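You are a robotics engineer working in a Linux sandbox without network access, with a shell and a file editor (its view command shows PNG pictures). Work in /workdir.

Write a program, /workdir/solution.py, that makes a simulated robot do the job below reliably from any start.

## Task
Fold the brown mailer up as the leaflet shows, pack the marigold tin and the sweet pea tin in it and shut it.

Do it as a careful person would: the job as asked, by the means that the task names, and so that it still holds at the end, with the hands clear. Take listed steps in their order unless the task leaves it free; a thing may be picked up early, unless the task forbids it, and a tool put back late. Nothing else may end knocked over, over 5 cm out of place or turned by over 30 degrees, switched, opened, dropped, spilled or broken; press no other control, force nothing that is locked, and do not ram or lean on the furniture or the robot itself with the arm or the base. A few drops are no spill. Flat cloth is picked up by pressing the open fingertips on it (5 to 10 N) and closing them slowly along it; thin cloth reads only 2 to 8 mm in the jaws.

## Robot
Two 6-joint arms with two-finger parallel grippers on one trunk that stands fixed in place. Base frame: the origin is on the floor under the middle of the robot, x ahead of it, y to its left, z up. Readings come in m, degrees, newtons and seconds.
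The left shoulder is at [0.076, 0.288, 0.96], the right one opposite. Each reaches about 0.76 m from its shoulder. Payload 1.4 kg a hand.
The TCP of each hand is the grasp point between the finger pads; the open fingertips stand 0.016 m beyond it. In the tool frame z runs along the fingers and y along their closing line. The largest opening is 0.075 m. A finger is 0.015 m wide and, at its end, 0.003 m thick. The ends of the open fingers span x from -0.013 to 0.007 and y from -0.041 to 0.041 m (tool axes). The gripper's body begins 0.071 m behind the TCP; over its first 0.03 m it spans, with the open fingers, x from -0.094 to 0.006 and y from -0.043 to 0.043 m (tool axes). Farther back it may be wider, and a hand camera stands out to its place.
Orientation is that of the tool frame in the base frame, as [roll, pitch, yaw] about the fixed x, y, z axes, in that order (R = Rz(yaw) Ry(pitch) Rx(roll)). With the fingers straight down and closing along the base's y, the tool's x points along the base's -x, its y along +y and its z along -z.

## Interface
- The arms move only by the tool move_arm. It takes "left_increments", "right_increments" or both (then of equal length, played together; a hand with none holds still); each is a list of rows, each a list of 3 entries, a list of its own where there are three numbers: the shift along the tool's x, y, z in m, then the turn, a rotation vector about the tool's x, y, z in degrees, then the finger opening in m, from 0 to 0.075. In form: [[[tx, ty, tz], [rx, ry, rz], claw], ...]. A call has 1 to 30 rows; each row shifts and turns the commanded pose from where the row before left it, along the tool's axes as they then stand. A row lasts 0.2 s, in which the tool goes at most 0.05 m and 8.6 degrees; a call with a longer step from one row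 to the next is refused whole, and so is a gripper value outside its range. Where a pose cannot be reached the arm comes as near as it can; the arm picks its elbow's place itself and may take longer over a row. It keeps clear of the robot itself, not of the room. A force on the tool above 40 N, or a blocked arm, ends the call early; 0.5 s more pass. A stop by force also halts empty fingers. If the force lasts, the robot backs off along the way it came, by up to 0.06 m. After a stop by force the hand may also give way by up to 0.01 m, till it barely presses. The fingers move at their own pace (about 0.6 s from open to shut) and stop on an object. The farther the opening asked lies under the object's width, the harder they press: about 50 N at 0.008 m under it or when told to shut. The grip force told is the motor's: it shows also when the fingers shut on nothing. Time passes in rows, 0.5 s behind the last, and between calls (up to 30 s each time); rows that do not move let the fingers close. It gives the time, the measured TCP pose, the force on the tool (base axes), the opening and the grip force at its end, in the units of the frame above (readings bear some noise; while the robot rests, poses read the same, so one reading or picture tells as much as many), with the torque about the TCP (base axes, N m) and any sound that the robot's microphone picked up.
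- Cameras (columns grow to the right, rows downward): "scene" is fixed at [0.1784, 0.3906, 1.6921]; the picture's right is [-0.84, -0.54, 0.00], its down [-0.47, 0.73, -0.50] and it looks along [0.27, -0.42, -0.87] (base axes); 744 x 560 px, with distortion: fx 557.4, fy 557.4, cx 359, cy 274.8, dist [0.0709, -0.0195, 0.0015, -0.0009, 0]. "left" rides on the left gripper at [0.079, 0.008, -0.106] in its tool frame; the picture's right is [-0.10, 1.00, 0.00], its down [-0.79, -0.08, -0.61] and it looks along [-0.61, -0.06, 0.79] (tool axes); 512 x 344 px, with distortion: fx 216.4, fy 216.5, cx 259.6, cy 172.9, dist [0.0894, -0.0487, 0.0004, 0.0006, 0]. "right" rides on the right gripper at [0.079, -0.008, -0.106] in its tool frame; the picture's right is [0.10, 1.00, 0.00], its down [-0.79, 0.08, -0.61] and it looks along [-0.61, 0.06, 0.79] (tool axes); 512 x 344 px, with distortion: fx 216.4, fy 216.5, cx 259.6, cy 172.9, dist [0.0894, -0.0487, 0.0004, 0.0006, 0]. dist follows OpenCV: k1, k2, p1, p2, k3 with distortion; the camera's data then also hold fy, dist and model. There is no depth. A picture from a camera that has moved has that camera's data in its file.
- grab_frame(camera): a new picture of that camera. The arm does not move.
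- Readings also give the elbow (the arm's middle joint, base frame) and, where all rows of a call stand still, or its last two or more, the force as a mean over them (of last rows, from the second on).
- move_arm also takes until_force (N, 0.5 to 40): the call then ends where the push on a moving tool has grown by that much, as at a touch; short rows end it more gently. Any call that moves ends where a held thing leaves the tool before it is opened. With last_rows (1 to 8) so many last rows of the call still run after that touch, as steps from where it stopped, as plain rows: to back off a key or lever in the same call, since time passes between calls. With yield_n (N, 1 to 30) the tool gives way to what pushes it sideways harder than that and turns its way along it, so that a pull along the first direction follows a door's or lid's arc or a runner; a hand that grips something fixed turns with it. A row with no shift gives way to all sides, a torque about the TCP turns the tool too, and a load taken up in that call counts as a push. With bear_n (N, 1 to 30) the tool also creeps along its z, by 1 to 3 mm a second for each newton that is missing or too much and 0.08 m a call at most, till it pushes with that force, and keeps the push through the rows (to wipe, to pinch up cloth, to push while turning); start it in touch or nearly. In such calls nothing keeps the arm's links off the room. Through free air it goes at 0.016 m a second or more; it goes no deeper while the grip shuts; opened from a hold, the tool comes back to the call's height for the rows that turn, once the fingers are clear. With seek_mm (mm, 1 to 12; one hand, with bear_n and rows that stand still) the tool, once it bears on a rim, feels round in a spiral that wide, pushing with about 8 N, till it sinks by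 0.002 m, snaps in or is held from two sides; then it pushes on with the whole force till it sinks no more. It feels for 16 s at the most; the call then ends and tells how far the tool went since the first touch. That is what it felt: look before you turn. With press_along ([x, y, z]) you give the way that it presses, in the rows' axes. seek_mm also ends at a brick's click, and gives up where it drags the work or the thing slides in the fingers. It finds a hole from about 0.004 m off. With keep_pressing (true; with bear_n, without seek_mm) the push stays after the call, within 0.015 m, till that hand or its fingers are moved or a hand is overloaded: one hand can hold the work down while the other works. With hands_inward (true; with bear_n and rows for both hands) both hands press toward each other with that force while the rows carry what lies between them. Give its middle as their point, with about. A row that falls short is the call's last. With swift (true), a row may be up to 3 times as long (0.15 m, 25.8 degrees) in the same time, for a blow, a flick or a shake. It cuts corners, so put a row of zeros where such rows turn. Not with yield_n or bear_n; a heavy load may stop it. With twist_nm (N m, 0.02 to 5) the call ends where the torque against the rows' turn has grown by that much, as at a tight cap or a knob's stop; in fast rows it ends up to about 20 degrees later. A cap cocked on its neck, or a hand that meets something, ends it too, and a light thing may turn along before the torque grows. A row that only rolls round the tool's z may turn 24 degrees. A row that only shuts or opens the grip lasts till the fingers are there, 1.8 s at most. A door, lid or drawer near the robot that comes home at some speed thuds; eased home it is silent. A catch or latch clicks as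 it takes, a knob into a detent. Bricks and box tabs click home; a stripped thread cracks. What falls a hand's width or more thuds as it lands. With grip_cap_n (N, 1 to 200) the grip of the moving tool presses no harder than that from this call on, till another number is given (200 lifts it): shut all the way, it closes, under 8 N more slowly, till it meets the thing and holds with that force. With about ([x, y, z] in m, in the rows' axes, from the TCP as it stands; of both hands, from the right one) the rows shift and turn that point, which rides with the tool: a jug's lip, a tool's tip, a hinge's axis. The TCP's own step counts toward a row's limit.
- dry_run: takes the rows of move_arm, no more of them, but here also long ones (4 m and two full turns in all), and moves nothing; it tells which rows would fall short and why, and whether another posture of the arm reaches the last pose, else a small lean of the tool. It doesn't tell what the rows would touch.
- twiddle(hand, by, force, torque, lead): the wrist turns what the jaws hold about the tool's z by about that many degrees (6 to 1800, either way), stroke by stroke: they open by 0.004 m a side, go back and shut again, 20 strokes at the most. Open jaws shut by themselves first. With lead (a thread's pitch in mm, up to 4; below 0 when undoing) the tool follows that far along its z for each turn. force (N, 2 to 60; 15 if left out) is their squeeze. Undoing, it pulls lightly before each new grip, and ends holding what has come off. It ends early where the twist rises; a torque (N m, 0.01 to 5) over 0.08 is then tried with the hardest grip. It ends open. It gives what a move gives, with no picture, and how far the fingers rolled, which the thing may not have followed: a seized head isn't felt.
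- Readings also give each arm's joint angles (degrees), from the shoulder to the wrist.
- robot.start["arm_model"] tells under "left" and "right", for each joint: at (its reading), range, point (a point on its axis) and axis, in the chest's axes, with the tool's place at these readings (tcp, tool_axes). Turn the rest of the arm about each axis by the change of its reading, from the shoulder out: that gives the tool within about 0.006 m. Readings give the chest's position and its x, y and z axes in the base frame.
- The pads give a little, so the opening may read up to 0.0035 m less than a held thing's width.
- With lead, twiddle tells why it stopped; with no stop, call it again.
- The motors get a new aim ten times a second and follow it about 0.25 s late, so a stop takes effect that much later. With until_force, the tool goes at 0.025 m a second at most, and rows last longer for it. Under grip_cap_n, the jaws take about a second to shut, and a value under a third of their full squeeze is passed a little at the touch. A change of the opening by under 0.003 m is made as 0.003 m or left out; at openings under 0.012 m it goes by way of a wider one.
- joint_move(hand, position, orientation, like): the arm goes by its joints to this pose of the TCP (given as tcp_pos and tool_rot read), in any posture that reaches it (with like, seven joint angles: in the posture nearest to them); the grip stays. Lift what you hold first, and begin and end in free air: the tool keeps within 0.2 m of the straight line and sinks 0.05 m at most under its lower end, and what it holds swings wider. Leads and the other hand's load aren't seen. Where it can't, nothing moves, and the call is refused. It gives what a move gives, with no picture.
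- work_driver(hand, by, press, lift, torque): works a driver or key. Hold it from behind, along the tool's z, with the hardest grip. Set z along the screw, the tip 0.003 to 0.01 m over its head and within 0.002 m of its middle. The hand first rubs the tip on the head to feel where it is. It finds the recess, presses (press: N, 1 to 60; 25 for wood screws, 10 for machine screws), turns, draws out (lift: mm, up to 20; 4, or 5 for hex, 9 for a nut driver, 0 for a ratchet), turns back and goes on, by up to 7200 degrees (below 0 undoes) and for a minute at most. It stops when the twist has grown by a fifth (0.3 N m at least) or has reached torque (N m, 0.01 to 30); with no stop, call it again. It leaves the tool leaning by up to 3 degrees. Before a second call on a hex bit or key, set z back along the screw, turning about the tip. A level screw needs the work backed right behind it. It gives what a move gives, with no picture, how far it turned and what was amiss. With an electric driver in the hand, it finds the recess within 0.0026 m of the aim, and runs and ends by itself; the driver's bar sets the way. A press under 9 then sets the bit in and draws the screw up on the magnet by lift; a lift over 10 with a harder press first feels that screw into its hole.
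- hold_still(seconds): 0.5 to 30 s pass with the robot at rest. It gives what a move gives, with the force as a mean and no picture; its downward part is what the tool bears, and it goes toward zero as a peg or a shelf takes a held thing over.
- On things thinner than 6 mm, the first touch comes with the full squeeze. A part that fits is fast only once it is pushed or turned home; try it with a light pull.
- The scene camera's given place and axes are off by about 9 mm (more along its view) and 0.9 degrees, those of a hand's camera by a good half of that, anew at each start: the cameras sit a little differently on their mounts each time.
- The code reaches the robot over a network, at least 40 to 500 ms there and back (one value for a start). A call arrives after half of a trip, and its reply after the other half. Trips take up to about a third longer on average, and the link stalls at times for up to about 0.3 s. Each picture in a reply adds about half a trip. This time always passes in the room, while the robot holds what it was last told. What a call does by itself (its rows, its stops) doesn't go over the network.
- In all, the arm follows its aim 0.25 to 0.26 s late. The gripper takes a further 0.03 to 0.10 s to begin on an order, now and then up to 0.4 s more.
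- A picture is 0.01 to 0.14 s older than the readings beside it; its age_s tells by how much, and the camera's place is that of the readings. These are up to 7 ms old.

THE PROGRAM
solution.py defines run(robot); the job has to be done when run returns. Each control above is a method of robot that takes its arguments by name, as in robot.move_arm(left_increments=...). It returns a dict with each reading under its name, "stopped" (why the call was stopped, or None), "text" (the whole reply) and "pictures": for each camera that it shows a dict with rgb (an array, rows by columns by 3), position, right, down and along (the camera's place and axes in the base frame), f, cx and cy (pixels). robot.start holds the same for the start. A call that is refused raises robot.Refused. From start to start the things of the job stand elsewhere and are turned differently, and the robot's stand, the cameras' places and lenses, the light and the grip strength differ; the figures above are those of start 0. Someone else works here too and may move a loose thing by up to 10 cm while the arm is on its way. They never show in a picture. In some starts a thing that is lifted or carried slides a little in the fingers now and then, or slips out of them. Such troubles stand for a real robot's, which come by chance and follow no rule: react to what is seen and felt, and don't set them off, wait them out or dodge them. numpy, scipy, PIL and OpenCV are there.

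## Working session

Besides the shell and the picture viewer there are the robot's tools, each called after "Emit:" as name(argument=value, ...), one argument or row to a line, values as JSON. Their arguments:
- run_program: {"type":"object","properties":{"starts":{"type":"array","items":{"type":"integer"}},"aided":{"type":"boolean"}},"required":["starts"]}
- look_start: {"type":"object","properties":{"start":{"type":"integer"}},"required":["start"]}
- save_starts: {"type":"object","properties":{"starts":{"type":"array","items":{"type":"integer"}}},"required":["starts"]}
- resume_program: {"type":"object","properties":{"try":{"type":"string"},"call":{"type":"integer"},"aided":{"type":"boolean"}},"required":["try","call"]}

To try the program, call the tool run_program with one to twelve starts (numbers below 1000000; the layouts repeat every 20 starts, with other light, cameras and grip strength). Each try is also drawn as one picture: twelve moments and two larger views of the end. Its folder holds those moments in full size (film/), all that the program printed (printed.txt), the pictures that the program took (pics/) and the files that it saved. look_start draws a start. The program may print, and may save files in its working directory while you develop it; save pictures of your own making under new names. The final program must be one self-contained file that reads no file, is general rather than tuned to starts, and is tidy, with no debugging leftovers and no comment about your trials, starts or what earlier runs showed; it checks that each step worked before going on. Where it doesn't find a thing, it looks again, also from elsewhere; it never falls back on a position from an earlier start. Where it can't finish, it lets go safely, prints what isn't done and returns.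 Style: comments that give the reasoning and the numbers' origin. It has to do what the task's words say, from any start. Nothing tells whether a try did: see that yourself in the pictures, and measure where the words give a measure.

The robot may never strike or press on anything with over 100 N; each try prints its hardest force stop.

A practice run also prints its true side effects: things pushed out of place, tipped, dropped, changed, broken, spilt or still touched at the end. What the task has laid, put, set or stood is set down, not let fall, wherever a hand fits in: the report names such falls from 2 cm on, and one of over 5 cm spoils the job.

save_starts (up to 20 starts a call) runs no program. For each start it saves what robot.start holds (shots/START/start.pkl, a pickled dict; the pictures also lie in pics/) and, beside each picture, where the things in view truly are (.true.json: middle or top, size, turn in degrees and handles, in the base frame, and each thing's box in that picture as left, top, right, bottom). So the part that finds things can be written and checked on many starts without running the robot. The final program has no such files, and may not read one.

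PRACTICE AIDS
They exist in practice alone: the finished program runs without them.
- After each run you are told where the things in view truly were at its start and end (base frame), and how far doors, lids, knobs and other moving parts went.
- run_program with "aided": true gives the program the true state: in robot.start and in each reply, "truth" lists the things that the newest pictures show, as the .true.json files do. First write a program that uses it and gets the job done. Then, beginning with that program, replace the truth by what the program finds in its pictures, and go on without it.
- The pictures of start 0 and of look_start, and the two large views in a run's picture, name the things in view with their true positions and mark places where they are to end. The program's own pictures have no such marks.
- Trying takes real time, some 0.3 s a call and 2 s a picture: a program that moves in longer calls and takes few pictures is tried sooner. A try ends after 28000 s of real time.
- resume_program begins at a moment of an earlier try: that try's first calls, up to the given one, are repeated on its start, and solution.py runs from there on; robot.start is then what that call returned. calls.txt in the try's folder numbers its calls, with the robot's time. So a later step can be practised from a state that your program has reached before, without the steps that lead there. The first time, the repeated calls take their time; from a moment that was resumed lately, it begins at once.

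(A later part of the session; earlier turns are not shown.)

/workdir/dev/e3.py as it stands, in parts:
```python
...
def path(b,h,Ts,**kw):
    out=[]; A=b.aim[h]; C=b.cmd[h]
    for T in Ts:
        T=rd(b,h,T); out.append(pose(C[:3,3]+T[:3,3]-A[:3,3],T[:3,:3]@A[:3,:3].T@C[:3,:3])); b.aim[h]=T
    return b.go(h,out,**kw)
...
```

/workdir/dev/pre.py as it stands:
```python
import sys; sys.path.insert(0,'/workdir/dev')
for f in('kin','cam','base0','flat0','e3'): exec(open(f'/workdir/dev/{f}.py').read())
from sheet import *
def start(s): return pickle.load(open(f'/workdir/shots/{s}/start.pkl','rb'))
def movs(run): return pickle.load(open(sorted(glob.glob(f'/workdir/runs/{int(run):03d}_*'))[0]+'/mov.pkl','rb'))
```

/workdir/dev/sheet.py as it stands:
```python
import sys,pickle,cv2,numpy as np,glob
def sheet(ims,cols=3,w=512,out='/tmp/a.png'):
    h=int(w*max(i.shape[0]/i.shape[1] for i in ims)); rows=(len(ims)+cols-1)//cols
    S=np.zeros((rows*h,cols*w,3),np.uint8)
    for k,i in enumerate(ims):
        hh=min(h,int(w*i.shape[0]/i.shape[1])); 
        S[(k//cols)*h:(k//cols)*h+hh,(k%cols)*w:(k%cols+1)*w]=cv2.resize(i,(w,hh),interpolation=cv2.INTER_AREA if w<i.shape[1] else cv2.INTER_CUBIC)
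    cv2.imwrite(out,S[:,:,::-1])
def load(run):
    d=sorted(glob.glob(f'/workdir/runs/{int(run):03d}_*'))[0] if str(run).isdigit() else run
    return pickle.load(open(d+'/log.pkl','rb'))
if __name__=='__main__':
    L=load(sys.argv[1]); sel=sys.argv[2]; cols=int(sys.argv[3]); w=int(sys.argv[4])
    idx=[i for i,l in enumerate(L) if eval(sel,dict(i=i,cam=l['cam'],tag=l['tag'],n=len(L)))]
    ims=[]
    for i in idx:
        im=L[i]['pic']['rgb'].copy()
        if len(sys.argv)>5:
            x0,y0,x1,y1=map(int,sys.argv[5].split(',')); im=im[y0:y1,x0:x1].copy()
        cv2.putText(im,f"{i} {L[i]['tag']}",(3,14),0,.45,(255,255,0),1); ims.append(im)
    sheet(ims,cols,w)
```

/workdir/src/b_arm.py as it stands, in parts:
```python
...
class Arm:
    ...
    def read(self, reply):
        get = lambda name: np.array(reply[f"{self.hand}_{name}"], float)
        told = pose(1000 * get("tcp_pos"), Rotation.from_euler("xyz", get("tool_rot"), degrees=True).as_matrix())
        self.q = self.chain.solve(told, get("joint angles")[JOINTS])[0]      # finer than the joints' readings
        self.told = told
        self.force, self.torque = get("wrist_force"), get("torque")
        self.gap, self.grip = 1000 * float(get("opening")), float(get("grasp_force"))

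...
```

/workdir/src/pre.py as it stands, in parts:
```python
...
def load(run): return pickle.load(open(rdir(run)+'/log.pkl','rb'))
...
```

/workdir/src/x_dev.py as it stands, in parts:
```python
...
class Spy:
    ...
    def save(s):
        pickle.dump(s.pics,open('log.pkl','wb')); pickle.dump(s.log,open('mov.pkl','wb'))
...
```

```bash
cd /workdir; cat src/a_geom.py src/a_hand.py src/b_arm.py
```

```text
import re
from itertools import product

import cv2
import numpy as np
from scipy.ndimage import map_coordinates
from scipy.optimize import least_squares
from scipy.spatial.transform import Rotation

# All lengths are in mm and all angles in degrees; the robot's metres are converted where they come in.
X, Y, Z = np.eye(3)


class Trouble(Exception):
    """A step did not work out."""


def vec(*parts):
    return np.array(parts, float)


def unit(v):
    v = np.asarray(v, float)
    return v / np.linalg.norm(v)


def sin(angle):
    return np.sin(np.radians(angle))


def cos(angle):
    return np.cos(np.radians(angle))


def angle_of(x, y):
    return np.degrees(np.arctan2(y, x))


def turn(axis, angle):
    """Rotation matrix about a unit axis, or one for each of many angles."""
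    x, y, z = axis
    cross, angle = np.array([[0, -z, y], [z, 0, -x], [-y, x, 0]]), np.asarray(angle)[..., None, None]
    return np.eye(3) + sin(angle) * cross + (1 - cos(angle)) * (cross @ cross)


def from_rotvec(v):
    angle = np.linalg.norm(v)
    return turn(np.asarray(v) / angle, angle) if angle > 1e-12 else np.eye(3)


def to_rotvec(R):
    return Rotation.from_matrix(R).as_rotvec(degrees=True)


def pose(position, R=np.eye(3)):
    T = np.zeros(np.shape(R)[:-2] + (4, 4))
    T[..., :3, :3], T[..., :3, 3], T[..., 3, 3] = R, position, 1
    return T


def inverse(T):
    return pose(-T[:3, :3].T @ T[:3, 3], T[:3, :3].T)


def apply(T, points):
    return np.asarray(points, float) @ T[:3, :3].T + T[:3, 3]


def nudge(T, six):
    """The pose shifted and turned about its own origin, both along the outer axes."""
    return pose(T[:3, 3] + six[:3], from_rotvec(six[3:]) @ T[:3, :3])


def difference(A, B):
    """The nudge that takes pose A to pose B."""
    return np.r_[B[:3, 3] - A[:3, 3], to_rotvec(B[:3, :3] @ A[:3, :3].T)]


def pieces(A, B, step, swing):
    """Into how many pieces the way from A to B must be cut to keep within a step and a swing."""
    d = difference(A, B)
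    return max(1, int(np.ceil(max(np.linalg.norm(d[:3]) / step, np.linalg.norm(d[3:]) / swing) - 1e-6)))


def raised(T, height):
    return pose(T[:3, 3] + height * Z, T[:3, :3])


# The hand in the tool's frame, as blocks from corner to corner: body, motor with wrist, and camera on its stalk.
BLOCKS = np.array([[(-94, -43, -101), (7, 43, -71)], [(-80, -36, -205), (-8, 36, -101)],
                   [(0, -23, -122), (97, 23, -90)]], float)
HAND_CORNERS = np.array([corner for block in BLOCKS for corner in product(*block.T)] + [(0, 0, 16)])
# A finger flares out behind its tip: how far behind, how wide toward -x, and how thick.
FLARE = np.array([(0, 18, 33, 44, 57, 65), (6, 18, 32, 44, 65, 94), (2.3, 5, 9.5, 15, 25, 25)])
KNUCKLES = vec(38, 38, 48)      # radii of the balls round the wrist's motors
BEAM = 135      # the robot keeps its hands ahead of this x, clear of the beam that carries the arms
FINGER = 2.3    # thickness of a fingertip
NOTCH = 3.2     # the jaws take no smaller step than 3 mm
WEDGE = 55      # the lowest tilt at which the hand's body still clears the table


def jaws(out, tilt=0, lean=0, spin=0):
    """Tool axes for fingers that close along `out`, leant across that line and then tilted toward `out`."""
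    upright = np.c_[np.cross(out, -Z), out, -Z] @ turn(Z, spin)
    return turn(np.cross(Z, out), tilt) @ turn(out, -lean) @ upright


def hand_clearance(T, gap, points):
    """About how far the points stay from the hand. Fingertips are placed more surely, and get 6 mm for free."""
    local = (points - T[:3, 3]) @ T[:3, :3]
    local = local[abs(local[:, 1]) < 80]
    blocks = np.maximum(BLOCKS[:, :1] - local, local - BLOCKS[:, 1:]).max(2)
    x, y, back = local[:, 0], abs(local[:, 1]) - gap / 2, 16 - local[:, 2]
    wide, thick = (np.interp(back, FLARE[0], part) for part in FLARE[1:])
    fingers = np.max([-back, back - 87, x - 7, 0.75 * (-x - wide), -y, 0.9 * (y - thick)], 0)
    fingers = np.where(fingers > 0, fingers + np.interp(back, (20, 60), (6, 0)), fingers - 3)
    return min(blocks.min(initial=37), fingers.min(initial=37))


def wrist_clearance(knuckles, points, table):
    """How far the points and the table stay from the wrist's motors."""
    nearest = np.linalg.norm(points[:, None] - knuckles, axis=2).min(0, initial=200)
    return (np.minimum(nearest, knuckles[:, 2] - table) - KNUCKLES).min()


def hand_points(T, gap, knuckles):
    """Points all over hand and wrist, for the other hand to keep clear of."""
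    points = [p for low, high in BLOCKS for p in product(*(np.linspace(a, b, 5) for a, b in zip(low, high)))]
    points += [(x, side * (gap / 2 + thick), 16 - back) for side in (-1, 1) for back, wide, thick in FLARE.T
               for x in np.linspace(7, -wide, 2 + int(wide / 15))]
    ball = np.array([unit(p) for p in product((-1, 0, 1), repeat=3) if any(p)])
    return np.vstack([apply(T, points)] + [middle + radius * ball for middle, radius in zip(knuckles, KNUCKLES)])


JOINTS = [0, 1, 3, 4, 5, 6]     # the third of the seven readings is a dummy without range


class Chain:
    """An arm's kinematics, from the model that the robot hands over."""

    def __init__(self, start, hand):
        model = start["arm_model"][hand]
        chest = pose(1000 * np.array(start["chest position"]), np.array(start["chest axes"]).T)
        self.home = np.array(model["at"])[JOINTS]
        self.limits = np.array(model["range"])[JOINTS] + [4, -4]      # the robot stops some degrees short
        self.points = apply(chest, 1000 * np.array(model["point"])[JOINTS])
        self.axes = np.array([unit(chest[:3, :3] @ a) for a in np.array(model["axis"])[JOINTS]])
        axes = Rotation.from_matrix(chest[:3, :3] @ np.array(model["tool_axes"]).T).as_matrix()
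        self.tool = pose(apply(chest, 1000 * np.array(model["tcp"])), axes)
        T, points, axes = self.links(vec(0, 0, 0, 0, 90, 0))      # the arm stretched straight up
        self.upright = np.array(points)
        self.sense = axes[0][2]         # the left arm counts its first, fifth and sixth joint the other way round
        self.wrist = apply(inverse(T), vec(*self.upright[5, :2], self.upright[4, 2]))

    def links(self, q):
        """The tool's pose, and a point and the direction of each joint's axis."""
        R, p, points, axes = np.eye(3), np.zeros(3), [], []
        for point, axis, angle in zip(self.points, self.axes, np.moveaxis(q - self.home, -1, 0)):
            points.append(R @ point + p)
            axes.append(R @ axis)
            R = R @ turn(axis, angle)
            p = points[-1] - R @ point
        return pose(p, R) @ self.tool, points, axes

    def forward(self, q):
        return self.links(q)[0]

    def jacobian(self, q):
        """The tool's pose, and its shift (mm) and turn (degrees) per degree of each joint."""
        T, points, axes = self.links(q)
        return T, np.vstack([np.radians(np.cross(axes, T[:3, 3] - points)).T, np.transpose(axes)])

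    def rough(self, poses):
        """Joint angles for many poses at once, in closed form, and how many degrees the elbow is from straight."""
        foot, shoulder, elbow, forearm, wrist = self.upright[:5]
        R = poses[..., :3, :3]
        x, y, z = np.moveaxis(poses[..., :3, 3] + R @ self.wrist - vec(*foot[:2], shoulder[2]), -1, 0)
        heading = angle_of(x, y)
        across = R[..., 1, :] * cos(heading)[..., None] - R[..., 0, :] * sin(heading)[..., None]
        pitch = angle_of(R[..., 2, 2], R[..., 0, 2] * cos(heading) + R[..., 1, 2] * sin(heading)) % 360
        out = np.hypot(x, y) - (shoulder - foot)[0] - (wrist - forearm)[2] * sin(pitch)
        up = z - (wrist - forearm)[2] * cos(pitch)
        a, b = np.linalg.norm(elbow - shoulder), np.linalg.norm(forearm - elbow)
        stretch = (out ** 2 + up ** 2 - a * a - b * b) / (2 * a * b)
        bend = np.degrees(np.arccos(np.clip(stretch, -1, 1)))
        q2 = angle_of(up, out) - angle_of(a + b * cos(bend), b * sin(bend))
        q3 = bend - angle_of((forearm - elbow)[2], (forearm - elbow)[0])
        side, roll = -np.degrees(np.arcsin(np.clip(across[..., 2], -1, 1))), angle_of(across[..., 1], across[..., 0])
        q = np.stack([self.sense * heading, q2, q3, pitch - q2 - q3, 90 + self.sense * side, self.sense * roll], -1)
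        return q, bend - 100 * np.maximum(stretch - 1, 0)

    def knuckles(self, poses):
        """Middles of three balls round the wrist's motors, which stand out from the arm's plane and not from the hand."""
        wrist = poses[..., :3, 3] + poses[..., :3, :3] @ self.wrist
        ahead = (wrist - self.upright[0]) * [1, 1, 0]
        ahead /= np.linalg.norm(ahead, axis=-1, keepdims=True)
        pitch = angle_of(poses[..., 2, 2], (poses[..., :3, 2] * ahead).sum(-1))[..., None]
        along, outward = sin(pitch) * ahead + cos(pitch) * Z, sin(pitch) * Z - cos(pitch) * ahead
        return np.stack([wrist + 45 * outward, wrist + 78 * outward, wrist - 74 * along], -2)

    def solve(self, goal, q, limits=(-360, 360)):
        """Joint angles for a pose, and by how much they miss it (a degree counts as 3 mm)."""
        weight = vec(1, 1, 1, 3, 3, 3)
        for _ in range(50):
            T, J = self.jacobian(q)
            miss = difference(T, goal) * weight
            if np.linalg.norm(miss) < 0.02:
                break
            J = J * weight[:, None]
            step = np.linalg.solve(J.T @ J + 0.005 * np.eye(6), J.T @ miss)
            q = np.clip(q + step * min(1, 20 / abs(step).max()), *limits)
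        return q, np.linalg.norm(miss)


class Arm:
    """One arm, moved by where its fingers truly are.

    Each joint is a spring behind a dead band of friction. So the command leads every joint by that
    dead band in the way it has to go, and further by the wind-up that a wanted push takes.
    """

    STIFFNESS = np.radians(vec(80, 80, 80, 10, 10, 10))     # N m per degree: read torque over lag

    def __init__(self, robot, hand):
        self.robot, self.hand = robot, hand
        self.chain = Chain(robot.start, hand)
        self.offset = np.zeros(6)       # true joint angles less the read ones
        self.read(robot.start)
        self.take_command(self.told)
        self.unsure = True
        self.lead = {way: way * vec(0.2, 0.7, 0.5, 0.3, 0.35, 0.4) for way in (-1, 1)}
        self.opening = 75.0
        self.extra = 0.0
        self.mount = self.given_mount = inverse(self.told) @ camera_pose(robot.start["pictures"][hand])

    def read(self, reply):
        get = lambda name: np.array(reply[f"{self.hand}_{name}"], float)
        told = pose(1000 * get("tcp_pos"), Rotation.from_euler("xyz", get("tool_rot"), degrees=True).as_matrix())
        self.q = self.chain.solve(told, get("joint angles")[JOINTS])[0]      # finer than the joints' readings
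        self.told = told
        self.force, self.torque = get("wrist_force"), get("torque")
        self.gap, self.grip = 1000 * float(get("opening")), float(get("grasp_force"))

    def pose(self):
        return self.chain.forward(self.q + self.offset)

    def goal(self):
        return self.chain.forward(self.aim + self.offset)

    def joints_for(self, T, near):
        q, miss = self.chain.solve(T, near + self.offset, self.chain.limits.T + self.offset)
        return q - self.offset, miss

    def slack(self, poses):
        """Degrees that the tightest joint has to spare at each pose; nearness to the robot's beam counts alike."""
        q, bend = self.chain.rough(poses)
        q = q - self.offset
        poses = self.chain.forward(q)       # the robot guards the pose that it reads
        joints = np.minimum(q - self.chain.limits[:, 0], self.chain.limits[:, 1] - q).min(-1)
        nearest = (poses[..., 0, :3] @ HAND_CORNERS.T).min(-1) + poses[..., 0, 3]
        return np.minimum(np.minimum(joints, (bend - 20) / 2), (nearest - BEAM) / 2)

    def knuckles_in(self, frame, T):
        return apply(inverse(frame), self.chain.knuckles(frame @ T))

    def command_for(self, q, push):
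        lead = np.where(self.way > 0, self.lead[1], self.lead[-1]) * abs(self.way)
        J = self.chain.jacobian(q)[1]
        torque = np.degrees(J[:3].T) @ push[:3] / 1000 + J[3:].T @ push[3:]
        return self.chain.forward(q + lead + torque / self.STIFFNESS)

    def move(self, path, opening=None, force=(0, 0, 0), at=16 * Z, step=30, swing=7, free=False, **options):
        """Follows poses in rows of at most `step` and `swing`; `opening` and `force` may be given per pose."""
        path = [path] if isinstance(path, np.ndarray) else path
        openings = np.broadcast_to(self.opening if opening is None else opening, len(path))
        forces = np.broadcast_to(force, (len(path), 3))
        orders, last, before = [], self.goal(), self.q
        for T, gap, force in zip(path, openings, forces):
            push = np.r_[force, np.cross(T[:3, :3] @ at, force) / 1000]
            count = max(pieces(last, T, step, swing), int(np.linalg.norm(push - self.push) / 3))
            for k in range(1, count + 1):
                q, miss = self.joints_for(nudge(last, difference(last, T) * k / count), self.aim)
                if miss > 2:
                    raise Trouble(f"the {self.hand} arm cannot reach its place")
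                self.way = np.where(abs(q - self.aim) > 0.03, np.sign(q - self.aim), self.way)
                self.aim = q
                between = float(self.opening + (gap - self.opening) * k / count)
                orders.append((self.command_for(q, self.push + (push - self.push) * k / count), between))
            last, self.opening, self.push = T, float(gap), push
        self.send(orders, options, min(45, 1.3 * step))
        if free:
            self.learn(before)

    def posture(self, T):
        q, miss = self.joints_for(T, self.chain.rough(T)[0] - self.offset)
        if miss > 1:
            raise Trouble(f"the {self.hand} arm cannot reach its place")
        return q

    def between(self, first, last):
        """Poses along a move by the joints, which stay within their ranges on the way."""
        count = int(abs(last - first).max() / 4) + 1
        return [self.chain.forward(self.offset + q) for q in np.linspace(first, last, count + 1)[1:]]

    def travel(self, T, opening=None):
        self.move(self.between(self.aim, self.posture(T)), opening, step=45, swing=8, free=True)

    def send(self, orders, options, step=45):
        """Plays (command, opening) pairs as rows, within the 50 mm and 8.6 degrees that a row may have."""
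        for _ in range(len(orders) // 10 + 5):
            orders = [(nudge(a, difference(a, b) * k / count), gap)
                      for a, (b, gap) in zip([self.command] + [T for T, _ in orders], orders)
                      for count in [pieces(a, b, step, 8)] for k in range(1, count + 1)]
            rows = []
            for T, gap in orders[:30]:
                row, self.command = inverse(self.command) @ T, T
                rows.append([(row[:3, 3] / 1000).tolist(), to_rotvec(row[:3, :3]).tolist(), gap / 1000])
            reply = self.robot.move_arm(**{f"{self.hand}_increments": rows}, **options)
            self.read(reply)
            halt = reply["stopped"] or next((text for key, text in reply.items() if "out of reach" in key), None)
            # Card that gives way between the fingers is reported as a lost thing; that is no reason to stop.
            lost = re.search(r"row (\d+).*left the tool", halt or "")
            if halt:
                self.command, self.unsure = self.told, True
                if not lost:
                    break
            orders = orders[int(lost[1]) - 1 if lost else 30:]
            if not orders:
                return
        self.take_command(self.command)
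        raise Trouble(f"the {self.hand} arm stopped: {halt}")

    def take_command(self, T):
        self.command, self.aim = T, self.chain.solve(T, self.q)[0]
        self.way, self.push = np.zeros(6), np.zeros(6)

    def make_sure(self):
        """A stop leaves the command only roughly known; a move by the joints, in free air, sets it exactly."""
        if self.unsure:
            T = self.chain.forward(self.aim)
            angles = Rotation.from_matrix(T[:3, :3]).as_euler("xyz", degrees=True)
            self.read(self.robot.joint_move(hand=self.hand, position=(T[:3, 3] / 1000).tolist(),
                                            orientation=angles.tolist(), like=np.insert(self.aim, 2, 0).tolist()))
            self.take_command(T)
            self.unsure = False

    def learn(self, before):
        """After a move through free air, what a joint trails its command by is its dead band."""
        lag = self.chain.solve(self.command, self.q)[0] - self.q
        for k in np.nonzero((self.q - before) * self.way > 0.1)[0]:
            self.adapt(k, 0.6 * (lag[k] - self.lead[int(self.way[k])][k]))

    def adapt(self, joint, change):
        """Friction and sag account for 1.2 degrees at most; more would mean that the hand has met something."""
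        lead = self.lead[int(self.way[joint])]
        lead[joint] = np.clip(lead[joint] + change, -1.2, 1.2)

    def settle(self, tolerance=0.8):
        """In free air, leads the joints that are still off the rest of their way."""
        for _ in range(4):
            miss = difference(self.pose(), self.goal())
            if np.linalg.norm(miss[:3]) < tolerance and np.linalg.norm(miss[3:]) < tolerance / 2:
                return
            off = self.aim - self.q
            self.way = np.where(abs(off) > 0.04, np.sign(off), 0)
            self.send([(self.command_for(self.aim, self.push), self.opening)], {})
            for k in np.nonzero(self.way)[0]:
                self.adapt(k, 0.8 * (self.aim[k] - self.q[k]))
```

```bash
cd /workdir; cat src/d_cam.py src/e_flat.py src/f_plan.py src/h_bench.py src/x_dev.py
```

```text
def camera_pose(picture):
    axes = np.c_[picture["right"], picture["down"], picture["along"]]
    return pose(1000 * np.array(picture["position"]), Rotation.from_matrix(axes).as_matrix())


def project(picture, camera, points):
    local = (np.asarray(points, float) - camera[:3, 3]) @ camera[:3, :3]
    depth = np.maximum(local[..., 2], 1)
    x, y = local[..., 0] / depth, local[..., 1] / depth
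    k1, k2, p1, p2, k3 = picture["dist"]
    r2 = np.minimum(x * x + y * y, 2.2)       # beyond the picture's corners the polynomial would fold back
    radial = 1 + r2 * (k1 + r2 * (k2 + r2 * k3))
    xd = x * radial + 2 * p1 * x * y + p2 * (r2 + 2 * x * x)
    yd = y * radial + p1 * (r2 + 2 * y * y) + 2 * p2 * x * y
    return np.stack([picture["f"] * xd + picture["cx"], picture["fy"] * yd + picture["cy"]], -1)


def flat_outline():
    """Points on the flat blank's rim, and the way out at each."""
    half = [(10, -105.4), (83.5, -105.4), (110, -103), (133, -88.5), (133, -58), (137.8, -54), (142.7, -51.5),
            (193, -49.5), (193, 49.5), (142.7, 51.5), (137.8, 54), (133, 58), (133, 88.5), (110, 103), (83.5, 105),
            (85, 110), (95, 115.5), (108, 128), (122.5, 152), (122.5, 191), (80, 205), (78, 209.8), (75, 210),
            (75, 240), (70, 251.5), (57, 257)]
    rim = np.array(half + mirrored(half))
    points, normals = [], []
    for a, b in zip(rim, np.roll(rim, -1, 0)):
        length, t = np.linalg.norm(b - a), unit(b - a)
        for s in np.arange(2, length - 2, 3) if length >= 8 else []:
            points.append(vec(*(a + t * s), CARD))
            normals.append(vec(t[1], -t[0], 0))
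    return np.array(points), np.array(normals)


def brownness(picture):
    rgb = cv2.GaussianBlur(picture["rgb"].astype(np.float32), (0, 0), 0.7)
    return (rgb[..., 0] - rgb[..., 2]) / (rgb.sum(2) + 30), rgb.max(2)


def fit_flat(picture, camera, reaches=(25, 15, 8, 4, 3, 3)):
    """The camera's pose in the flat blank's frame, the number of rim points used and their median miss."""
    brown, bright = brownness(picture)
    points, normals = flat_outline()
    guess = camera
    for reach in reaches:
        at = project(picture, camera, points)
        along = project(picture, camera, points + np.cross(Z, normals)) - at
        out = np.c_[along[:, 1], -along[:, 0]] / (np.linalg.norm(along, axis=1)[:, None] + 1e-9)
        out *= np.sign(((project(picture, camera, points + normals) - at) * out).sum(1))[:, None]
        steps = np.arange(-reach - 2, reach + 2.01, 0.25)
        line = (at[:, None] + steps[None, :, None] * out[:, None]).transpose(2, 0, 1)[::-1]
        profile, light = map_coordinates(brown, line, order=1, cval=np.nan), map_coordinates(bright, line, order=1)
        drop = np.nan_to_num(profile[:, :-8] - profile[:, 8:])
        drop[np.minimum(light[:, :-8], light[:, 8:]) < 70] = 0
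        good = drop.max(1) > 0.05
        found = at + steps[4:-4][drop.argmax(1)][:, None] * out

        def misses(x):
            moved = nudge(camera, x)
            return np.r_[((project(picture, moved, points[good]) - found[good]) * out[good]).sum(1),
                         difference(guess, moved) / vec(20, 20, 20, 6, 6, 6)]

        best = least_squares(misses, np.zeros(6), loss="cauchy", f_scale=max(0.5, reach / 6), x_scale=[3, 3, 3, 1, 1, 1])
        camera = nudge(camera, best.x)
    return camera, good.sum(), np.median(abs(best.fun))


def fingertip_marks(gap):
    """The fingertips' corners that stand highest in the hand camera's picture, in the tool's frame."""
    return np.array([[6.2, side * (gap / 2 + 1.2), 16] for side in (-1, 1)])


def find_fingertip(picture, near):
    grey = picture["rgb"].astype(np.float32).mean(2)
    x, y = np.round(near).astype(int)
    patch = cv2.resize(grey[y - 16:y + 26, x - 16:x + 16], None, fx=4, fy=4, interpolation=cv2.INTER_CUBIC)
    dark = patch < (np.percentile(patch[-24:], 12) + np.median(patch[:24])) / 2
    labels = cv2.connectedComponents(dark.astype(np.uint8))[1]
    if not labels[-1].any():
        return near
    finger = labels == np.bincount(labels[-1][labels[-1] > 0]).argmax()
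    top = np.argmax(finger.sum(1) >= 6)
    return vec(x - 16 + (np.nonzero(finger[top:top + 6])[1].mean() + 0.5) / 4 - 0.5, y - 16 + top / 4 - 0.5)


def placed(x, y, yaw):
    return pose(vec(x, y, TABLE), turn(Z, yaw))


def placement(T):
    return vec(T[0, 3], T[1, 3], np.degrees(np.arctan2(T[1, 0], T[0, 0])))


def calibrate(arms, views, boxes, touches):
    """Fits joint offsets, camera mounts and the blank's places to all views of the flat blank."""
    def unpack(x):
        offsets = {arm: x[13 * k:13 * k + 6] for k, arm in enumerate(arms)}
        mounts = {arm: nudge(arm.given_mount, x[13 * k + 6:13 * k + 12]) for k, arm in enumerate(arms)}
        return offsets, mounts, [placed(*p) for p in x[13 * len(arms):].reshape(-1, 3)]

    def misses(x):
        offsets, mounts, places = unpack(x)
        out = [x[:13 * len(arms)] / np.tile([1.5, 1.5, 1.5, 2.5, 2.5, 2.5, 4, 4, 4, 0.7, 0.7, 0.7, 2], len(arms))]
        for view in views:
            arm = view["arm"]
            seen = places[view["place"]] @ view["camera"] @ inverse(mounts[arm])
            out.append(difference(arm.chain.forward(view["q"] + offsets[arm]), seen) / vec(1, 1, 1, 0.3, 0.3, 0.3))
            out.append((project(view["picture"], mounts[arm], fingertip_marks(view["gap"])) - view["tips"]).ravel() / 1.5)
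        for arm, q, height in touches:
            out.append([(apply(arm.chain.forward(q + offsets[arm]), (16 + x[13 * arms.index(arm) + 12]) * Z)[2] - height) / 0.3])
        return np.concatenate(out)

    first = [np.r_[arm.offset, difference(arm.given_mount, arm.mount), arm.extra] for arm in arms]
    best = least_squares(misses, np.concatenate(first + [placement(box) for box in boxes]), loss="soft_l1", f_scale=2)
    offsets, mounts, places = unpack(best.x)
    for arm in arms:
        arm.offset, arm.mount, arm.extra = offsets[arm], mounts[arm], best.x[13 * arms.index(arm) + 12]
    return places, best.fun


class Key:
    """A moment of a stroke, in the box's frame: the middle between the fingertips and how the hand is swung
    about it, the opening, the force to exert, the fold angles by then, and whether the tips touch anything."""

    def __init__(self, point, swing=np.eye(3), gap=0, force=(0, 0, 0), angles=None, touching=True):
        self.frame, self.gap, self.force = pose(point, swing), gap, vec(*force)
        self.angles, self.touching = angles or {}, touching


def grasp(R, shift=(0, 0, 0)):
    """The tool's pose in a key's frame, set so that the lowest corner of the 10 x 5 mm tips is on its level."""
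    return pose(shift + (5 * abs(R[2, 0]) + 2.3 * abs(R[2, 1])) * Z - 16 * R[:, 2], R)


def leanings(out, leans, cost=0.15, shifts=((0, 0, 0),)):
    """Grasps that close along `out`, each with its cost: the less it leans, the better."""
    return [(grasp(jaws(out, 0, lean, spin), shift), cost * abs(lean) + 0.03 * np.linalg.norm(shift))
            for lean in leans for spin in (0, 180) for shift in shifts]


def pointings(tilts, shifts=((0, 0, 0),), cost=0.1):
    """Grasps for shut fingers that only press, and so may come from any side."""
    return [(grasp(jaws(turn(Z, way) @ X, tilt, 0, spin), shift), cost * tilt + 0.03 * np.linalg.norm(shift))
            for tilt in tilts for way in range(0, 360, 15) for spin in range(0, 360, 45) for shift in shifts]


def thinned(points, pitch=5):
    return points[np.unique(np.round(points / pitch) @ vec(1, 1e3, 1e6), return_index=True)[1]]


class Stroke:
    """What a hand does in one step: named runs of keys, and the grasps that might do for them."""

    def __init__(self, grasps, **runs):
        self.grasps, self.costs = np.array([G for G, _ in grasps]), np.array([cost for _, cost in grasps])
        self.runs = runs
        self.keys = [key for run in runs.values() for key in run]
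        self.checked = [key for run in runs.values() for key in run[::-1][::3]] + self.keys[:1]

    def slack(self, arm, box):
        """For each grasp, the least slack on the way. The roll must not jump from one end of its range to the other."""
        poses = box @ np.array([key.frame for key in self.keys]) @ self.grasps[:, None]
        jump = abs(np.diff(arm.chain.rough(poses)[0][..., 5], axis=1)).max(1, initial=0)
        return np.where(jump > 120, -99, arm.slack(poses).min(1))

    def options(self, arm, box, angles, things, busy=()):
        """The grasps that reach and keep clear, best first, as (merit, grasp). `things` are points in the box's
        frame, and so is `busy`: what the other hand's work sweeps while this one is down."""
        slack = self.slack(arm, box)
        merits, found = np.minimum(slack, 12) - self.costs, []
        near = []
        for key in self.checked:
            points = np.vstack([card_points({**angles, **key.angles}), things, *(busy if key.touching else ())])
            points = points[points[:, 2] > 4]       # what lies flat counts as table
            near.append((points, key))
        for k in np.argsort(-merits):
            if slack[k] < 1:
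                continue
            if len(found) >= 3 and merits[k] < found[2][0]:
                break
            least = 12
            for points, key in near:
                T = key.frame @ self.grasps[k]
                if key.touching:
                    tips = apply(T, [(0, side * key.gap / 2, 16) for side in (-1, 1)])
                    points = points[np.linalg.norm(points[:, None] - tips, axis=2).min(1) > 17]
                least = min(least, hand_clearance(T, key.gap, points), apply(T, HAND_CORNERS[:-1])[:, 2].min(),
                            wrist_clearance(arm.knuckles_in(box, T), points, 0))
                if least < 3:
                    break
            else:
                found = sorted(found + [(merits[k] - (12 - least), self.grasps[k])], key=lambda f: -f[0])
        return found[:3]

    def swept(self, arm, box, G, angles):
        """All that the hand and the card pass through."""
        hand = [hand_points(key.frame @ G, key.gap, arm.knuckles_in(box, key.frame @ G)) for key in self.checked]
        return thinned(np.vstack(hand + [card_points({**angles, **key.angles}) for key in self.checked]))


class Grip:
    """A stroke as one arm plays it, with the grasp that was chosen."""

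    def __init__(self, bench, arm, stroke, G):
        self.bench, self.arm, self.stroke = bench, arm, stroke
        self.G = G @ pose(-arm.extra * Z)

    def poses(self, keys):
        return [self.bench.box @ key.frame @ self.G for key in keys]

    def come(self):
        first = self.stroke.keys[0]
        self.bench.travel(self.arm, self.poses([first])[0], first.gap)

    def play(self, run, gap=None, step=7, swing=5, **options):
        """Plays a run, given by its name or as keys."""
        keys = self.stroke.runs[run] if isinstance(run, str) else run
        self.arm.move(self.poses(keys), [key.gap for key in keys] if gap is None else gap,
                      [self.bench.box[:3, :3] @ key.force for key in keys], step=step, swing=swing, **options)

    def insist(self, run, way=None, tolerance=1.0, most=14):
        """Aims past a run's last key by what the soft arm lags, if need be only along one way."""
        key, more = self.stroke.runs[run][-1], np.zeros(3)
        for _ in range(4):
            lag = self.lag(run) if way is None else max(self.lag(run) @ way, 0) * way
            if np.linalg.norm(lag) < tolerance or np.linalg.norm(more) > most - 1:
                break
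            more = (more + lag) * min(1, most / np.linalg.norm(more + lag))
            self.arm.move(self.bench.box @ pose(more) @ key.frame @ self.G, key.gap,
                          self.bench.box[:3, :3] @ key.force, step=4)

    def tip(self):
        """Where the middle between the fingertips has got to, in the box's frame."""
        return (inverse(self.bench.box) @ self.arm.pose() @ inverse(self.G))[:3, 3]

    def lag(self, run):
        return self.stroke.runs[run][-1].frame[:3, 3] - self.tip()


class Bench:
    """The two arms and what is known of the table; moves the hands about without knocking anything."""

    def __init__(self, robot):
        self.robot = robot
        self.arms = {hand: Arm(robot, hand) for hand in ("left", "right")}
        self.box, self.angles = None, {}
        self.things = np.zeros((0, 3))      # points on whatever else stands on the table

    def other(self, arm):
        return self.arms["right" if arm.hand == "left" else "left"]

    def rest_pose(self, arm):
        return pose(vec(290, 440 * -arm.chain.sense, TABLE + 210), jaws(Y))

    def travel(self, arm, T, gap=None):
        """Through free air, straight by the joints or by the shortest detour over the table that keeps clear."""
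        other, gap = self.other(arm), arm.opening if gap is None else gap
        points = np.vstack([self.things, hand_points(other.pose(), other.gap, other.chain.knuckles(other.pose()))] +
                           ([] if self.box is None else [apply(self.box, card_points(self.angles))]))
        first, last = arm.aim, arm.posture(T)
        room = lambda T, gap: min(hand_clearance(T, gap, points), apply(T, HAND_CORNERS)[:, 2].min() - TABLE,
                                  wrist_clearance(arm.chain.knuckles(T), points, TABLE))
        need = min(20, room(arm.goal(), gap) - 3, room(T, gap) - 3)
        clear = lambda a, b: all(room(P, gap) > need and arm.slack(P) > -3 for P in arm.between(a, b))
        lifts = [vec(0, -a, b, c, 0, 0) for a in (0, 12, 24, 36) for b, c in ((0, 0), (-15, 15), (15, 0))]
        bound = lambda q: np.clip(q, *(arm.chain.limits + [3, -3]).T)
        rest = arm.posture(self.rest_pose(arm))
        ways = [[first, bound(first + a), *via, bound(last + b), last] for a in lifts for b in lifts for via in ([], [rest])]
        ways.sort(key=lambda way: abs(np.diff(way, axis=0) * vec(1, 1, 1, 0.5, 0.5, 0.2)).sum())
        known = {}
        for way in ways:
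            legs = [(a, b) for a, b in zip(way, way[1:]) if abs(a - b).max() > 0.01]
            for a, b in legs:
                key = (a.tobytes(), b.tobytes())
                known[key] = known[key] if key in known else clear(a, b)
                if not known[key]:
                    break
            else:
                arm.move([P for a, b in legs for P in arm.between(a, b)] + [T], gap, step=45, swing=8, free=True)
                return arm.make_sure()
        raise Trouble(f"there is no free way for the {arm.hand} hand")

    def park(self, arm):
        if np.linalg.norm(difference(arm.goal(), self.rest_pose(arm))) > 5:
            self.travel(arm, self.rest_pose(arm))

    def options(self, stroke, hands, box, busy=(), angles=None):
        things = apply(inverse(box), self.things)
        found = [(merit, self.arms[hand], G) for hand in hands
                 for merit, G in stroke.options(self.arms[hand], box, angles or self.angles, things, busy)]
        return sorted(found, key=lambda option: -option[0])

    def alone(self, stroke, hands=("left", "right")):
        for _, arm, G in self.options(stroke, hands, self.box):
            self.park(self.other(arm))
            return Grip(self, arm, stroke, G)
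        raise Trouble("neither hand can get at it")

    def together(self, strokes, hand, hold):
        """Grips for one hand's strokes, and one for the other hand that stays out of the way of them all."""
        arm, grips, swept, angles = self.arms[hand], [], [], self.angles
        for stroke in strokes:
            found = self.options(stroke, [hand], self.box, angles=angles)
            if not found:
                raise Trouble(f"the {hand} hand cannot get at it")
            grips.append(Grip(self, arm, stroke, found[0][2]))
            swept.append(stroke.swept(arm, self.box, found[0][2], angles))
            angles = {**angles, **stroke.keys[-1].angles}
        for _, holder, G in self.options(hold, [self.other(arm).hand], self.box, swept):
            return grips, Grip(self, holder, hold, G)
        raise Trouble("there is no room for the hand that holds the box")


import pickle, base64, zlib
np.set_printoptions(precision=1, suppress=True, linewidth=200)
class Spy:
    def __init__(s, robot): s.r=robot; s.start=robot.start; s.Refused=robot.Refused; s.n=0; s.log=[]; s.pics=[]; s.truth={}; s.arms={}; s.note(robot.start); s.tag=''
    def note(s, r):
        s.now={t['name'].replace('brown mailer ',''):t for t in r.get('truth') or []}; s.truth.update(s.now)
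    def __getattr__(s, name):
        f=getattr(s.r,name)
        def g(**kw):
            r=f(**kw); s.n+=1; s.note(r)
            for l in r.get('text','').split('\n'):
                if any(w in l.lower() for w in('click','thud','sound','heard','crack')): print('SOUND',s.n,l[:150],[k for k in r if any(w in k+str(r[k] if k not in('text','pictures','truth') else '') for w in('click','thud','sound'))])
            if name=='grab_frame':
                s.pics.append(dict(cam=kw['camera'],tag=s.tag,n=s.n,pic=r['pictures'][kw['camera']],truth=dict(s.truth),fresh=list(s.now),arms={h:dict(q=a.q.copy(),told=a.told.copy(),T=a.pose(),gap=a.gap,mount=getattr(a,'mount',None)) for h,a in s.arms.items()}))
            elif name!='dry_run':
                s.log.append(dict(n=s.n,name=name,kw={k:v for k,v in kw.items() if 'incr' not in k},hand=[k[:-11] for k in kw if 'incr' in k],cmd={h:a.command.copy() for h,a in s.arms.items()},aim={h:a.aim.copy() for h,a in s.arms.items()},way={h:a.way.copy() for h,a in s.arms.items()},r={k:v for k,v in r.items() if k not in('truth','text','pictures')}))
            return r
        return g
    def angles(s):
        return ' '.join('%s=%.0f'%(''.join(w[0] for w in n.split()),t['now']) for n,t in s.now.items() if 'now' in t and abs(t['now'])>.5)
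    def box(s):
        m=s.truth['brown mailer']; return pose([m['centre'][0]*1e3,m['centre'][1]*1e3,740],turn(Z,s.yaw()))
    def yaw(s):
        y=s.truth['brown mailer']['yaw']; ys=[y]
        for n,o in(('back wall',0),('front wall',180),('left outer wall',-90),('right outer wall',90),('lid',0),('tuck flap',0)):
            if n in s.now: a=s.now[n]['axis']; ys.append(y+(np.degrees(np.arctan2(a[1],a[0]))+o-y+180)%360-180)
        return np.median(ys)
    def save(s):
        pickle.dump(s.pics,open('log.pkl','wb')); pickle.dump(s.log,open('mov.pkl','wb'))
def hand(yaw=0, lean=(0,0)):
    return from_rotvec([-lean[1],lean[0],0])@turn(Z,yaw)@np.diag([-1.,1,-1])
def tip(p,R,pt=(0,0,16)): return pose(np.array(p,float)-R@np.array(pt,float),R)
def checkpoint(R,name,obj):
    arms={h:{k:v for k,v in a.__dict__.items() if k not in('robot','chain')}|{'chain':a.chain.__dict__} for h,a in R.arms.items()}
    pickle.dump(dict(n=R.n,arms=arms,obj=obj,truth=R.truth),open('ck_%s.pkl'%name,'wb')); print('CK',name,R.n)
def restore(robot):
    ck=pickle.loads(zlib.decompress(base64.b64decode(CK))); R=Spy(robot); R.n=ck['n']; R.truth={**ck['truth'],**R.truth}
    for h,d in ck['arms'].items():
        a=Arm.__new__(Arm); a.__dict__.update(d); a.robot=R; a.push=np.r_[a.push,0,0,0][:6]; a.chain=Chain.__new__(Chain); a.chain.__dict__.update(d['chain']); R.arms[h]=a
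    return R,ck['obj']
def snap(R,cam,tag=''):
    R.tag=tag; return R.grab_frame(camera=cam)['pictures'][cam]
```

View /workdir/start0/pics/000_scene.png

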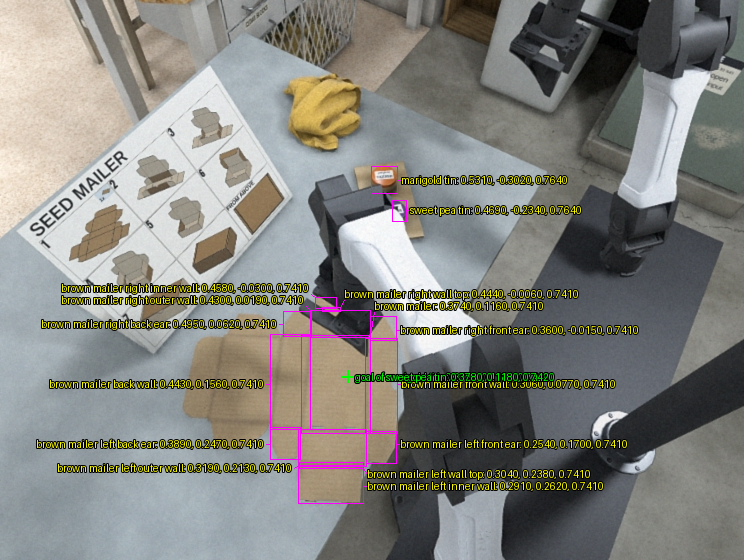

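```bash
cd /workdir; cat src/pre.py; cat src/zpre2.txt | head -30; ls runs | tail -12; ls runs/055*/ runs/055*/pics | head -60; tail -40 runs/055*/printed.txt
```

```text
import sys,glob,json; sys.path.insert(0,'/workdir/dev')
for f in sorted(glob.glob('/workdir/src/[a-w]_*.py'))+['/workdir/src/x_dev.py']: exec(compile(open(f).read(),f,'exec'))
from sheet import sheet
def start(s): return pickle.load(open(f'/workdir/shots/{s}/start.pkl','rb'))
def rdir(run): return sorted(glob.glob(f'/workdir/runs/{int(run):03d}_*'))[0] if str(run).isdigit() else sorted(glob.glob(f'/workdir/runs/{run}*'))[0]
def movs(run): return pickle.load(open(rdir(run)+'/mov.pkl','rb'))
def load(run): return pickle.load(open(rdir(run)+'/log.pkl','rb'))
class Fake:
    def __init__(s,n): s.start=start(n)
exec(open('/workdir/src/pre.py').read()); exec(open('/workdir/src/y_ck.py').read()); exec(open('/workdir/src/z1.py').read())
class Nob:
    Refused=Exception
    def __init__(s): s.start={}
R,B,L,Rt=begin(Nob())
def why(stroke,arm,box=None,angles=None,things=np.zeros((0,3)),n=3):
    box=B.box if box is None else box; angles=B.angles if angles is None else angles
    sl=stroke.slack(arm,box); names={id(k):'%s%d'%(r,i) for r,ks in stroke.runs.items() for i,k in enumerate(ks)}; out=[]
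    for k in np.argsort(-(np.minimum(sl,12)-stroke.costs))[:400]:
        G=stroke.grasps[k]; cl=[]
        for key in stroke.checked:
            T=key.frame@G; pts=np.vstack([card_points({**angles,**key.angles}),things]); pts=pts[pts[:,2]>4]
            if key.touching: pts=pts[np.linalg.norm(pts[:,None]-apply(T,[(0,s*key.gap/2,16) for s in(-1,1)]),axis=2).min(1)>17]
            cl.append((round(hand_clearance(T,key.gap,pts)),names[id(key)])); cl.append((round(wrist_clearance(arm.knuckles_in(box,T),pts,0)),'wrist '+names[id(key)])); cl.append((round(apply(T,HAND_CORNERS[:-1])[:,2].min()),'table '+names[id(key)]))
        ps=np.array([box@key.frame@G for key in stroke.keys]); s=arm.slack(ps); j=s.argmin()
        out.append((min(min(cl)[0],sl[k]),'up',np.round(-G[:3,2],2).tolist(),'x',np.round(G[:3,0],1).tolist(),'slack %.0f at %s'%(sl[k],names[id(stroke.keys[j])]),np.round(arm.chain.rough(ps[j])[0]),sorted(cl)[:3]))
    for o in sorted(out,key=lambda o:-o[0])[:n]: print(*o[1:])
def clash(st,G,angles,arm=None,box=None):
    names={id(k):'%s%d'%(r,i) for r,ks in st.runs.items() for i,k in enumerate(ks)}; o=[]
    for key in st.keys:
        T=key.frame@G; best=(99,'')
        for n,P in panel_poses({**angles,**key.angles}).items():
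            pts=apply(P,GRIDS[n]); pts=pts[pts[:,2]>4]
            if key.touching: pts=pts[np.linalg.norm(pts[:,None]-apply(T,[(0,s*key.gap/2,16) for s in(-1,1)]),axis=2).min(1)>17]
            if len(pts): best=min(best,(round(hand_clearance(T,key.gap,pts)),short(n)))
        if best[0]<6: o.append('%s:%d%s'%(names[id(key)],*best))
    print(' '.join(o),'| slack %.0f'%arm.slack(np.array([(B.box if box is None else box)@k.frame@G for k in st.keys])).min() if arm else '')
def best(st,arm,box,angles,skip=(),n=1,minsl=4,tips=25):
    sl=st.slack(arm,box); out=[]; near=[]; names={id(k):'%s%d'%(r,i) for r,ks in st.runs.items() for i,k in enumerate(ks)}
    for key in st.checked:
048_start17
049_start17
050_start17
051_start17
052_start17
053_start17
054_start17
055_start17
056_start17
057_start17
058_start17
059_start17
runs/055_start17/:
calls.txt
ck_shut.pkl
ck_side.pkl
film
film.png
log.pkl
mov.pkl
pics
printed.txt
solution.py

runs/055_start17/pics:
292_scene.json
292_scene.png
309_right.json
309_right.png
313_right.json
313_right.png
318_right.json
318_right.png
321_right.json
321_right.png
328_scene.json
328_scene.png
 right up [-0.0, -0.31, 0.95] x [0.0, -1.0, -0.3] at [  0. -20.   2.]
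248 under lag [-1.  0.  1.] g0.0/40 F [1. 1. 3.] ri=11  
250 rise lag [-5.  3.  1.] g0.0/41 F [ 1. -1.  1.] ro=90 rt=43 ri=32 rfe=90 rbe=90  
251 . lag [1. 1. 3.] g13.0/0 F [-6.  4.  0.] rt=50  
252 . lag [3. 1. 2.] g21.1/0 F [-7.  3. -0.]   
253 . lag [4. 1. 1.] g29.0/0 F [-5.  4. -0.] ro=89  
254 . lag [5. 2. 1.] g37.2/0 F [-4.  2.  0.] ri=30  
255 . lag [5. 1. 2.] g45.1/0 F [-4.  2.  0.] ro=87 rt=54  
256 . lag [6. 1. 0.] g53.0/0 F [-4.  3.  0.]   
258 . lag [ 1.  2. -1.] g53.0/0 F [-2. -2.  3.] ro=82 rt=76 ri=32 rfe=88 rbe=88  
259 . lag [-1.  3.  1.] g43.2/0 F [ 1. -0.  2.] ro=89 rt=84 ri=42  
260 . lag [-1.  2. -1.] g40.3/0 F [0. 0. 3.] rt=92 ri=46  
262 . lag [ 0.  1. -1.] g32.9/0 F [-8.  4.  0.] rt=96 ri=50 rbe=90  
263 . lag [-0.  1. -0.] g23.5/0 F [-5.  2. -1.] b=86 rt=99 ri=57  
264 . lag [-2.  1. -1.] g16.3/0 F [0. 1. 0.] rt=77 ri=92  
265 . lag [-0.  1. -2.] g7.0/4 F [-2.  2.  2.] rt=72 ri=107 rfe=90  
CK shut 266
267 shut lag [-1.  1. -2.] g5.5/53 F [-3.  2.  0.] rt=74  
268 shut lag [-1.  1. -2.] g5.5/53 F [-3.  2.  0.]   
270 . lag [ 0.  1. -1.] g29.5/0 F [-3.  2. -1.]   
271 . lag [-1.  2.  4.] g29.5/0 F [-3.  3. -2.]   
{'f': 86, 'b': 86, 'l': -7, 't': 7, 'li': 11, 'lfe': -38, 'lbe': -39, 'ro': 90, 'rt': 73, 'ri': 105, 'rfe': 89, 'rbe': 89}
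CK side 275
```

```bash
cd /workdir; tail -30 runs/059*/printed.txt; python3 - <<'E'
import json
t=json.load(open('shots/17/pics/000_scene.true.json')) if __import__('os').path.exists('shots/17/pics/000_scene.true.json') else None
import glob; print(glob.glob('shots/17/pics/*'))
for x in (t if isinstance(t,list) else t.get('things',t)): 
    if 'right' in x['name'] or x['name']=='brown mailer' or 'tin' in x['name']: print(x)
E
```

```text
 left up [-0.0, -0.41, 0.91] x [0.0, -0.9, -0.4] at [  0. -11.   4.]
[373.5 129.2 -90. ] [  0.   0.   1. 740.]
320 shut w14.1 g26.9/1 [ 2. -1. -4.] f=85.5 b=84.9 lo=89.8 lt=95.3 li=56.5
322 shut w14.2 g17.3/3 [ 4. -2. -0.] f=85.5 b=85.1 lo=89.7 lt=95.7 li=67.9
324 shut w15.2 g7.2/2 [ 2. -1.  0.] f=85.5 b=85.0 lo=89.6 lt=73.1 li=105.7
326 4 w14.9 g7.2/2 [-0. -1.  0.] f=85.5 b=85.0 lo=89.6 lt=73.1 li=105.7
328 8 w14.6 g7.2/3 [4. 0. 3.] f=85.5 b=85.0 lo=89.6 lt=73.1 li=105.7
330 14 w10.2 g7.2/3 [2. 0. 6.] f=85.5 b=85.0 lo=89.6 lt=73.1 li=105.7
333 cap8 w10.0 g6.2/11 [1. 0. 6.] f=85.5 b=85.0 lo=89.7 lt=73.9 li=106.4
335 full w10.0 g5.5/53 [ 1. -0.  6.] f=85.5 b=85.0 lo=89.7 lt=73.9 li=106.5
338 open w11.4 g29.5/0 [ 0. -1. -3.] f=85.5 b=85.0 lo=89.6 lt=73.2 li=105.4
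{'f': 86, 'b': 85, 'l': -7, 't': 7, 'lo': 51, 'lt': 51, 'li': 63, 'lfe': 84, 'lbe': 83, 'ro': 90, 'rt': 73, 'ri': 104, 'rfe': 89, 'rbe': 89}
CK side 343
['shots/17/pics/000_scene.png', 'shots/17/pics/000_left.json', 'shots/17/pics/000_left.png', 'shots/17/pics/000_scene.json', 'shots/17/pics/000_scene.true.json', 'shots/17/pics/000_right.true.json', 'shots/17/pics/000_right.png', 'shots/17/pics/000_left.true.json', 'shots/17/pics/000_right.json']
{'name': 'brown mailer', 'centre': [0.356, 0.076, 0.741], 'size': [0.171, 0.107, 0.002], 'yaw': -77.0, 'tilt': 0, 'foot_top_z': [0.74, 0.742], 'box': [367, 325, 470, 416]}
{'name': 'marigold tin', 'centre': [0.4, -0.254, 0.764], 'size': [0.053, 0.053, 0.026], 'yaw': -82.0, 'tilt': 0, 'foot_top_z': [0.751, 0.777], 'box': [379, 229, 408, 246]}
{'name': 'sweet pea tin', 'centre': [0.49, -0.235, 0.764], 'size': [0.053, 0.053, 0.026], 'yaw': -74.0, 'tilt': 0, 'foot_top_z': [0.751, 0.777], 'box': [328, 223, 358, 250]}
{'name': 'brown mailer right front ear', 'centre': [0.304, -0.046, 0.741], 'handles': [[0.312, -0.063, 0.741]], 'moves': 'turns', 'axis': [-0.97, -0.23, 0.0], 'pivot': [0.297, -0.024, 0.741], 'now': -0.0, 'shut_open': [90.0, 0.0], 'box': [432, 304, 470, 326]}
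{'name': 'brown mailer right outer wall', 'centre': [0.381, -0.034, 0.741], 'moves': 'turns', 'axis': [-0.97, -0.23, 0.0], 'pivot': [0.376, -0.008, 0.741], 'now': -0.0, 'shut_open': [90.0, 0.0], 'box': [362, 304, 438, 331]}
{'name': 'seed tin board', 'centre': [0.445, -0.244, 0.745], 'size': [0.11, 0.2, 0.011], 'yaw': -78.0, 'tilt': 0, 'foot_top_z': [0.74, 0.751], 'box': [311, 225, 429, 265]}
{'name': 'brown mailer right wall top', 'centre': [0.388, -0.061, 0.741], 'moves': 'turns', 'axis': [-0.97, -0.23, 0.0], 'pivot': [0.387, -0.059, 0.741], 'now': 0.0, 'shut_open': [90.0, 0.0], 'box': [364, 303, 428, 311]}
{'name': 'brown mailer right back ear', 'centre': [0.456, -0.011, 0.741], 'handles': [[0.456, -0.029, 0.741]], 'moves': 'turns', 'axis': [-0.97, -0.23, 0.0], 'pivot': [0.453, 0.012, 0.741], 'now': 0.0, 'shut_open': [90.0, 0.0], 'box': [334, 313, 366, 335]}
```

```bash
cd /workdir; cat dev/sheet.py; python3 - <<'E'
exec(open('/workdir/src/pre.py').read())
from PIL import Image
ims=[Image.open(f'runs/055_start17/pics/{n}_right.png').resize((1024,688),Image.LANCZOS) for n in (309,313,318,321)]
W=Image.new('RGB',(2048,1376))
for k,i in enumerate(ims): W.paste(i,((k%2)*1024,(k//2)*688))
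W.save('/tmp/a.png')
E
ls runs/047*/pics runs/018*/pics
```

```text
import sys,pickle,cv2,numpy as np,glob
def sheet(ims,cols=3,w=512,out='/tmp/a.png'):
    h=int(w*max(i.shape[0]/i.shape[1] for i in ims)); rows=(len(ims)+cols-1)//cols
    S=np.zeros((rows*h,cols*w,3),np.uint8)
    for k,i in enumerate(ims):
        hh=min(h,int(w*i.shape[0]/i.shape[1])); 
        S[(k//cols)*h:(k//cols)*h+hh,(k%cols)*w:(k%cols+1)*w]=cv2.resize(i,(w,hh),interpolation=cv2.INTER_AREA if w<i.shape[1] else cv2.INTER_CUBIC)
    cv2.imwrite(out,S[:,:,::-1])
def load(run):
    d=sorted(glob.glob(f'/workdir/runs/{int(run):03d}_*'))[0] if str(run).isdigit() else run
    return pickle.load(open(d+'/log.pkl','rb'))
if __name__=='__main__':
    L=load(sys.argv[1]); sel=sys.argv[2]; cols=int(sys.argv[3]); w=int(sys.argv[4])
    idx=[i for i,l in enumerate(L) if eval(sel,dict(i=i,cam=l['cam'],tag=l['tag'],n=len(L)))]
    ims=[]
    for i in idx:
        im=L[i]['pic']['rgb'].copy()
        if len(sys.argv)>5:
            x0,y0,x1,y1=map(int,sys.argv[5].split(',')); im=im[y0:y1,x0:x1].copy()
        cv2.putText(im,f"{i} {L[i]['tag']}",(3,14),0,.45,(255,255,0),1); ims.append(im)
    sheet(ims,cols,w)
runs/018_start17/pics:
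000_left.json
000_left.png
000_right.json
000_right.png
000_scene.json
000_scene.png
005_left.json
005_left.png
007_left.json
007_left.png
010_left.json
010_left.png
012_left.json
012_left.png
015_left.json
015_left.png
017_left.json
017_left.png
032_right.json
032_right.png
035_right.json
035_right.png
038_right.json
038_right.png
040_right.json
040_right.png
043_right.json
043_right.png
045_right.json
045_right.png

runs/047_start17/pics:
063_scene.json
063_scene.png
065_right.json
065_right.png
090_left.json
090_left.png
116_scene.json
116_scene.png
123_scene.json
123_scene.png
125_left.json
125_left.png
148_left.json
148_left.png
167_scene.json
167_scene.png
186_scene.json
186_scene.png
206_scene.json
206_scene.png
217_scene.json
217_scene.png
219_scene.json
219_scene.png
```

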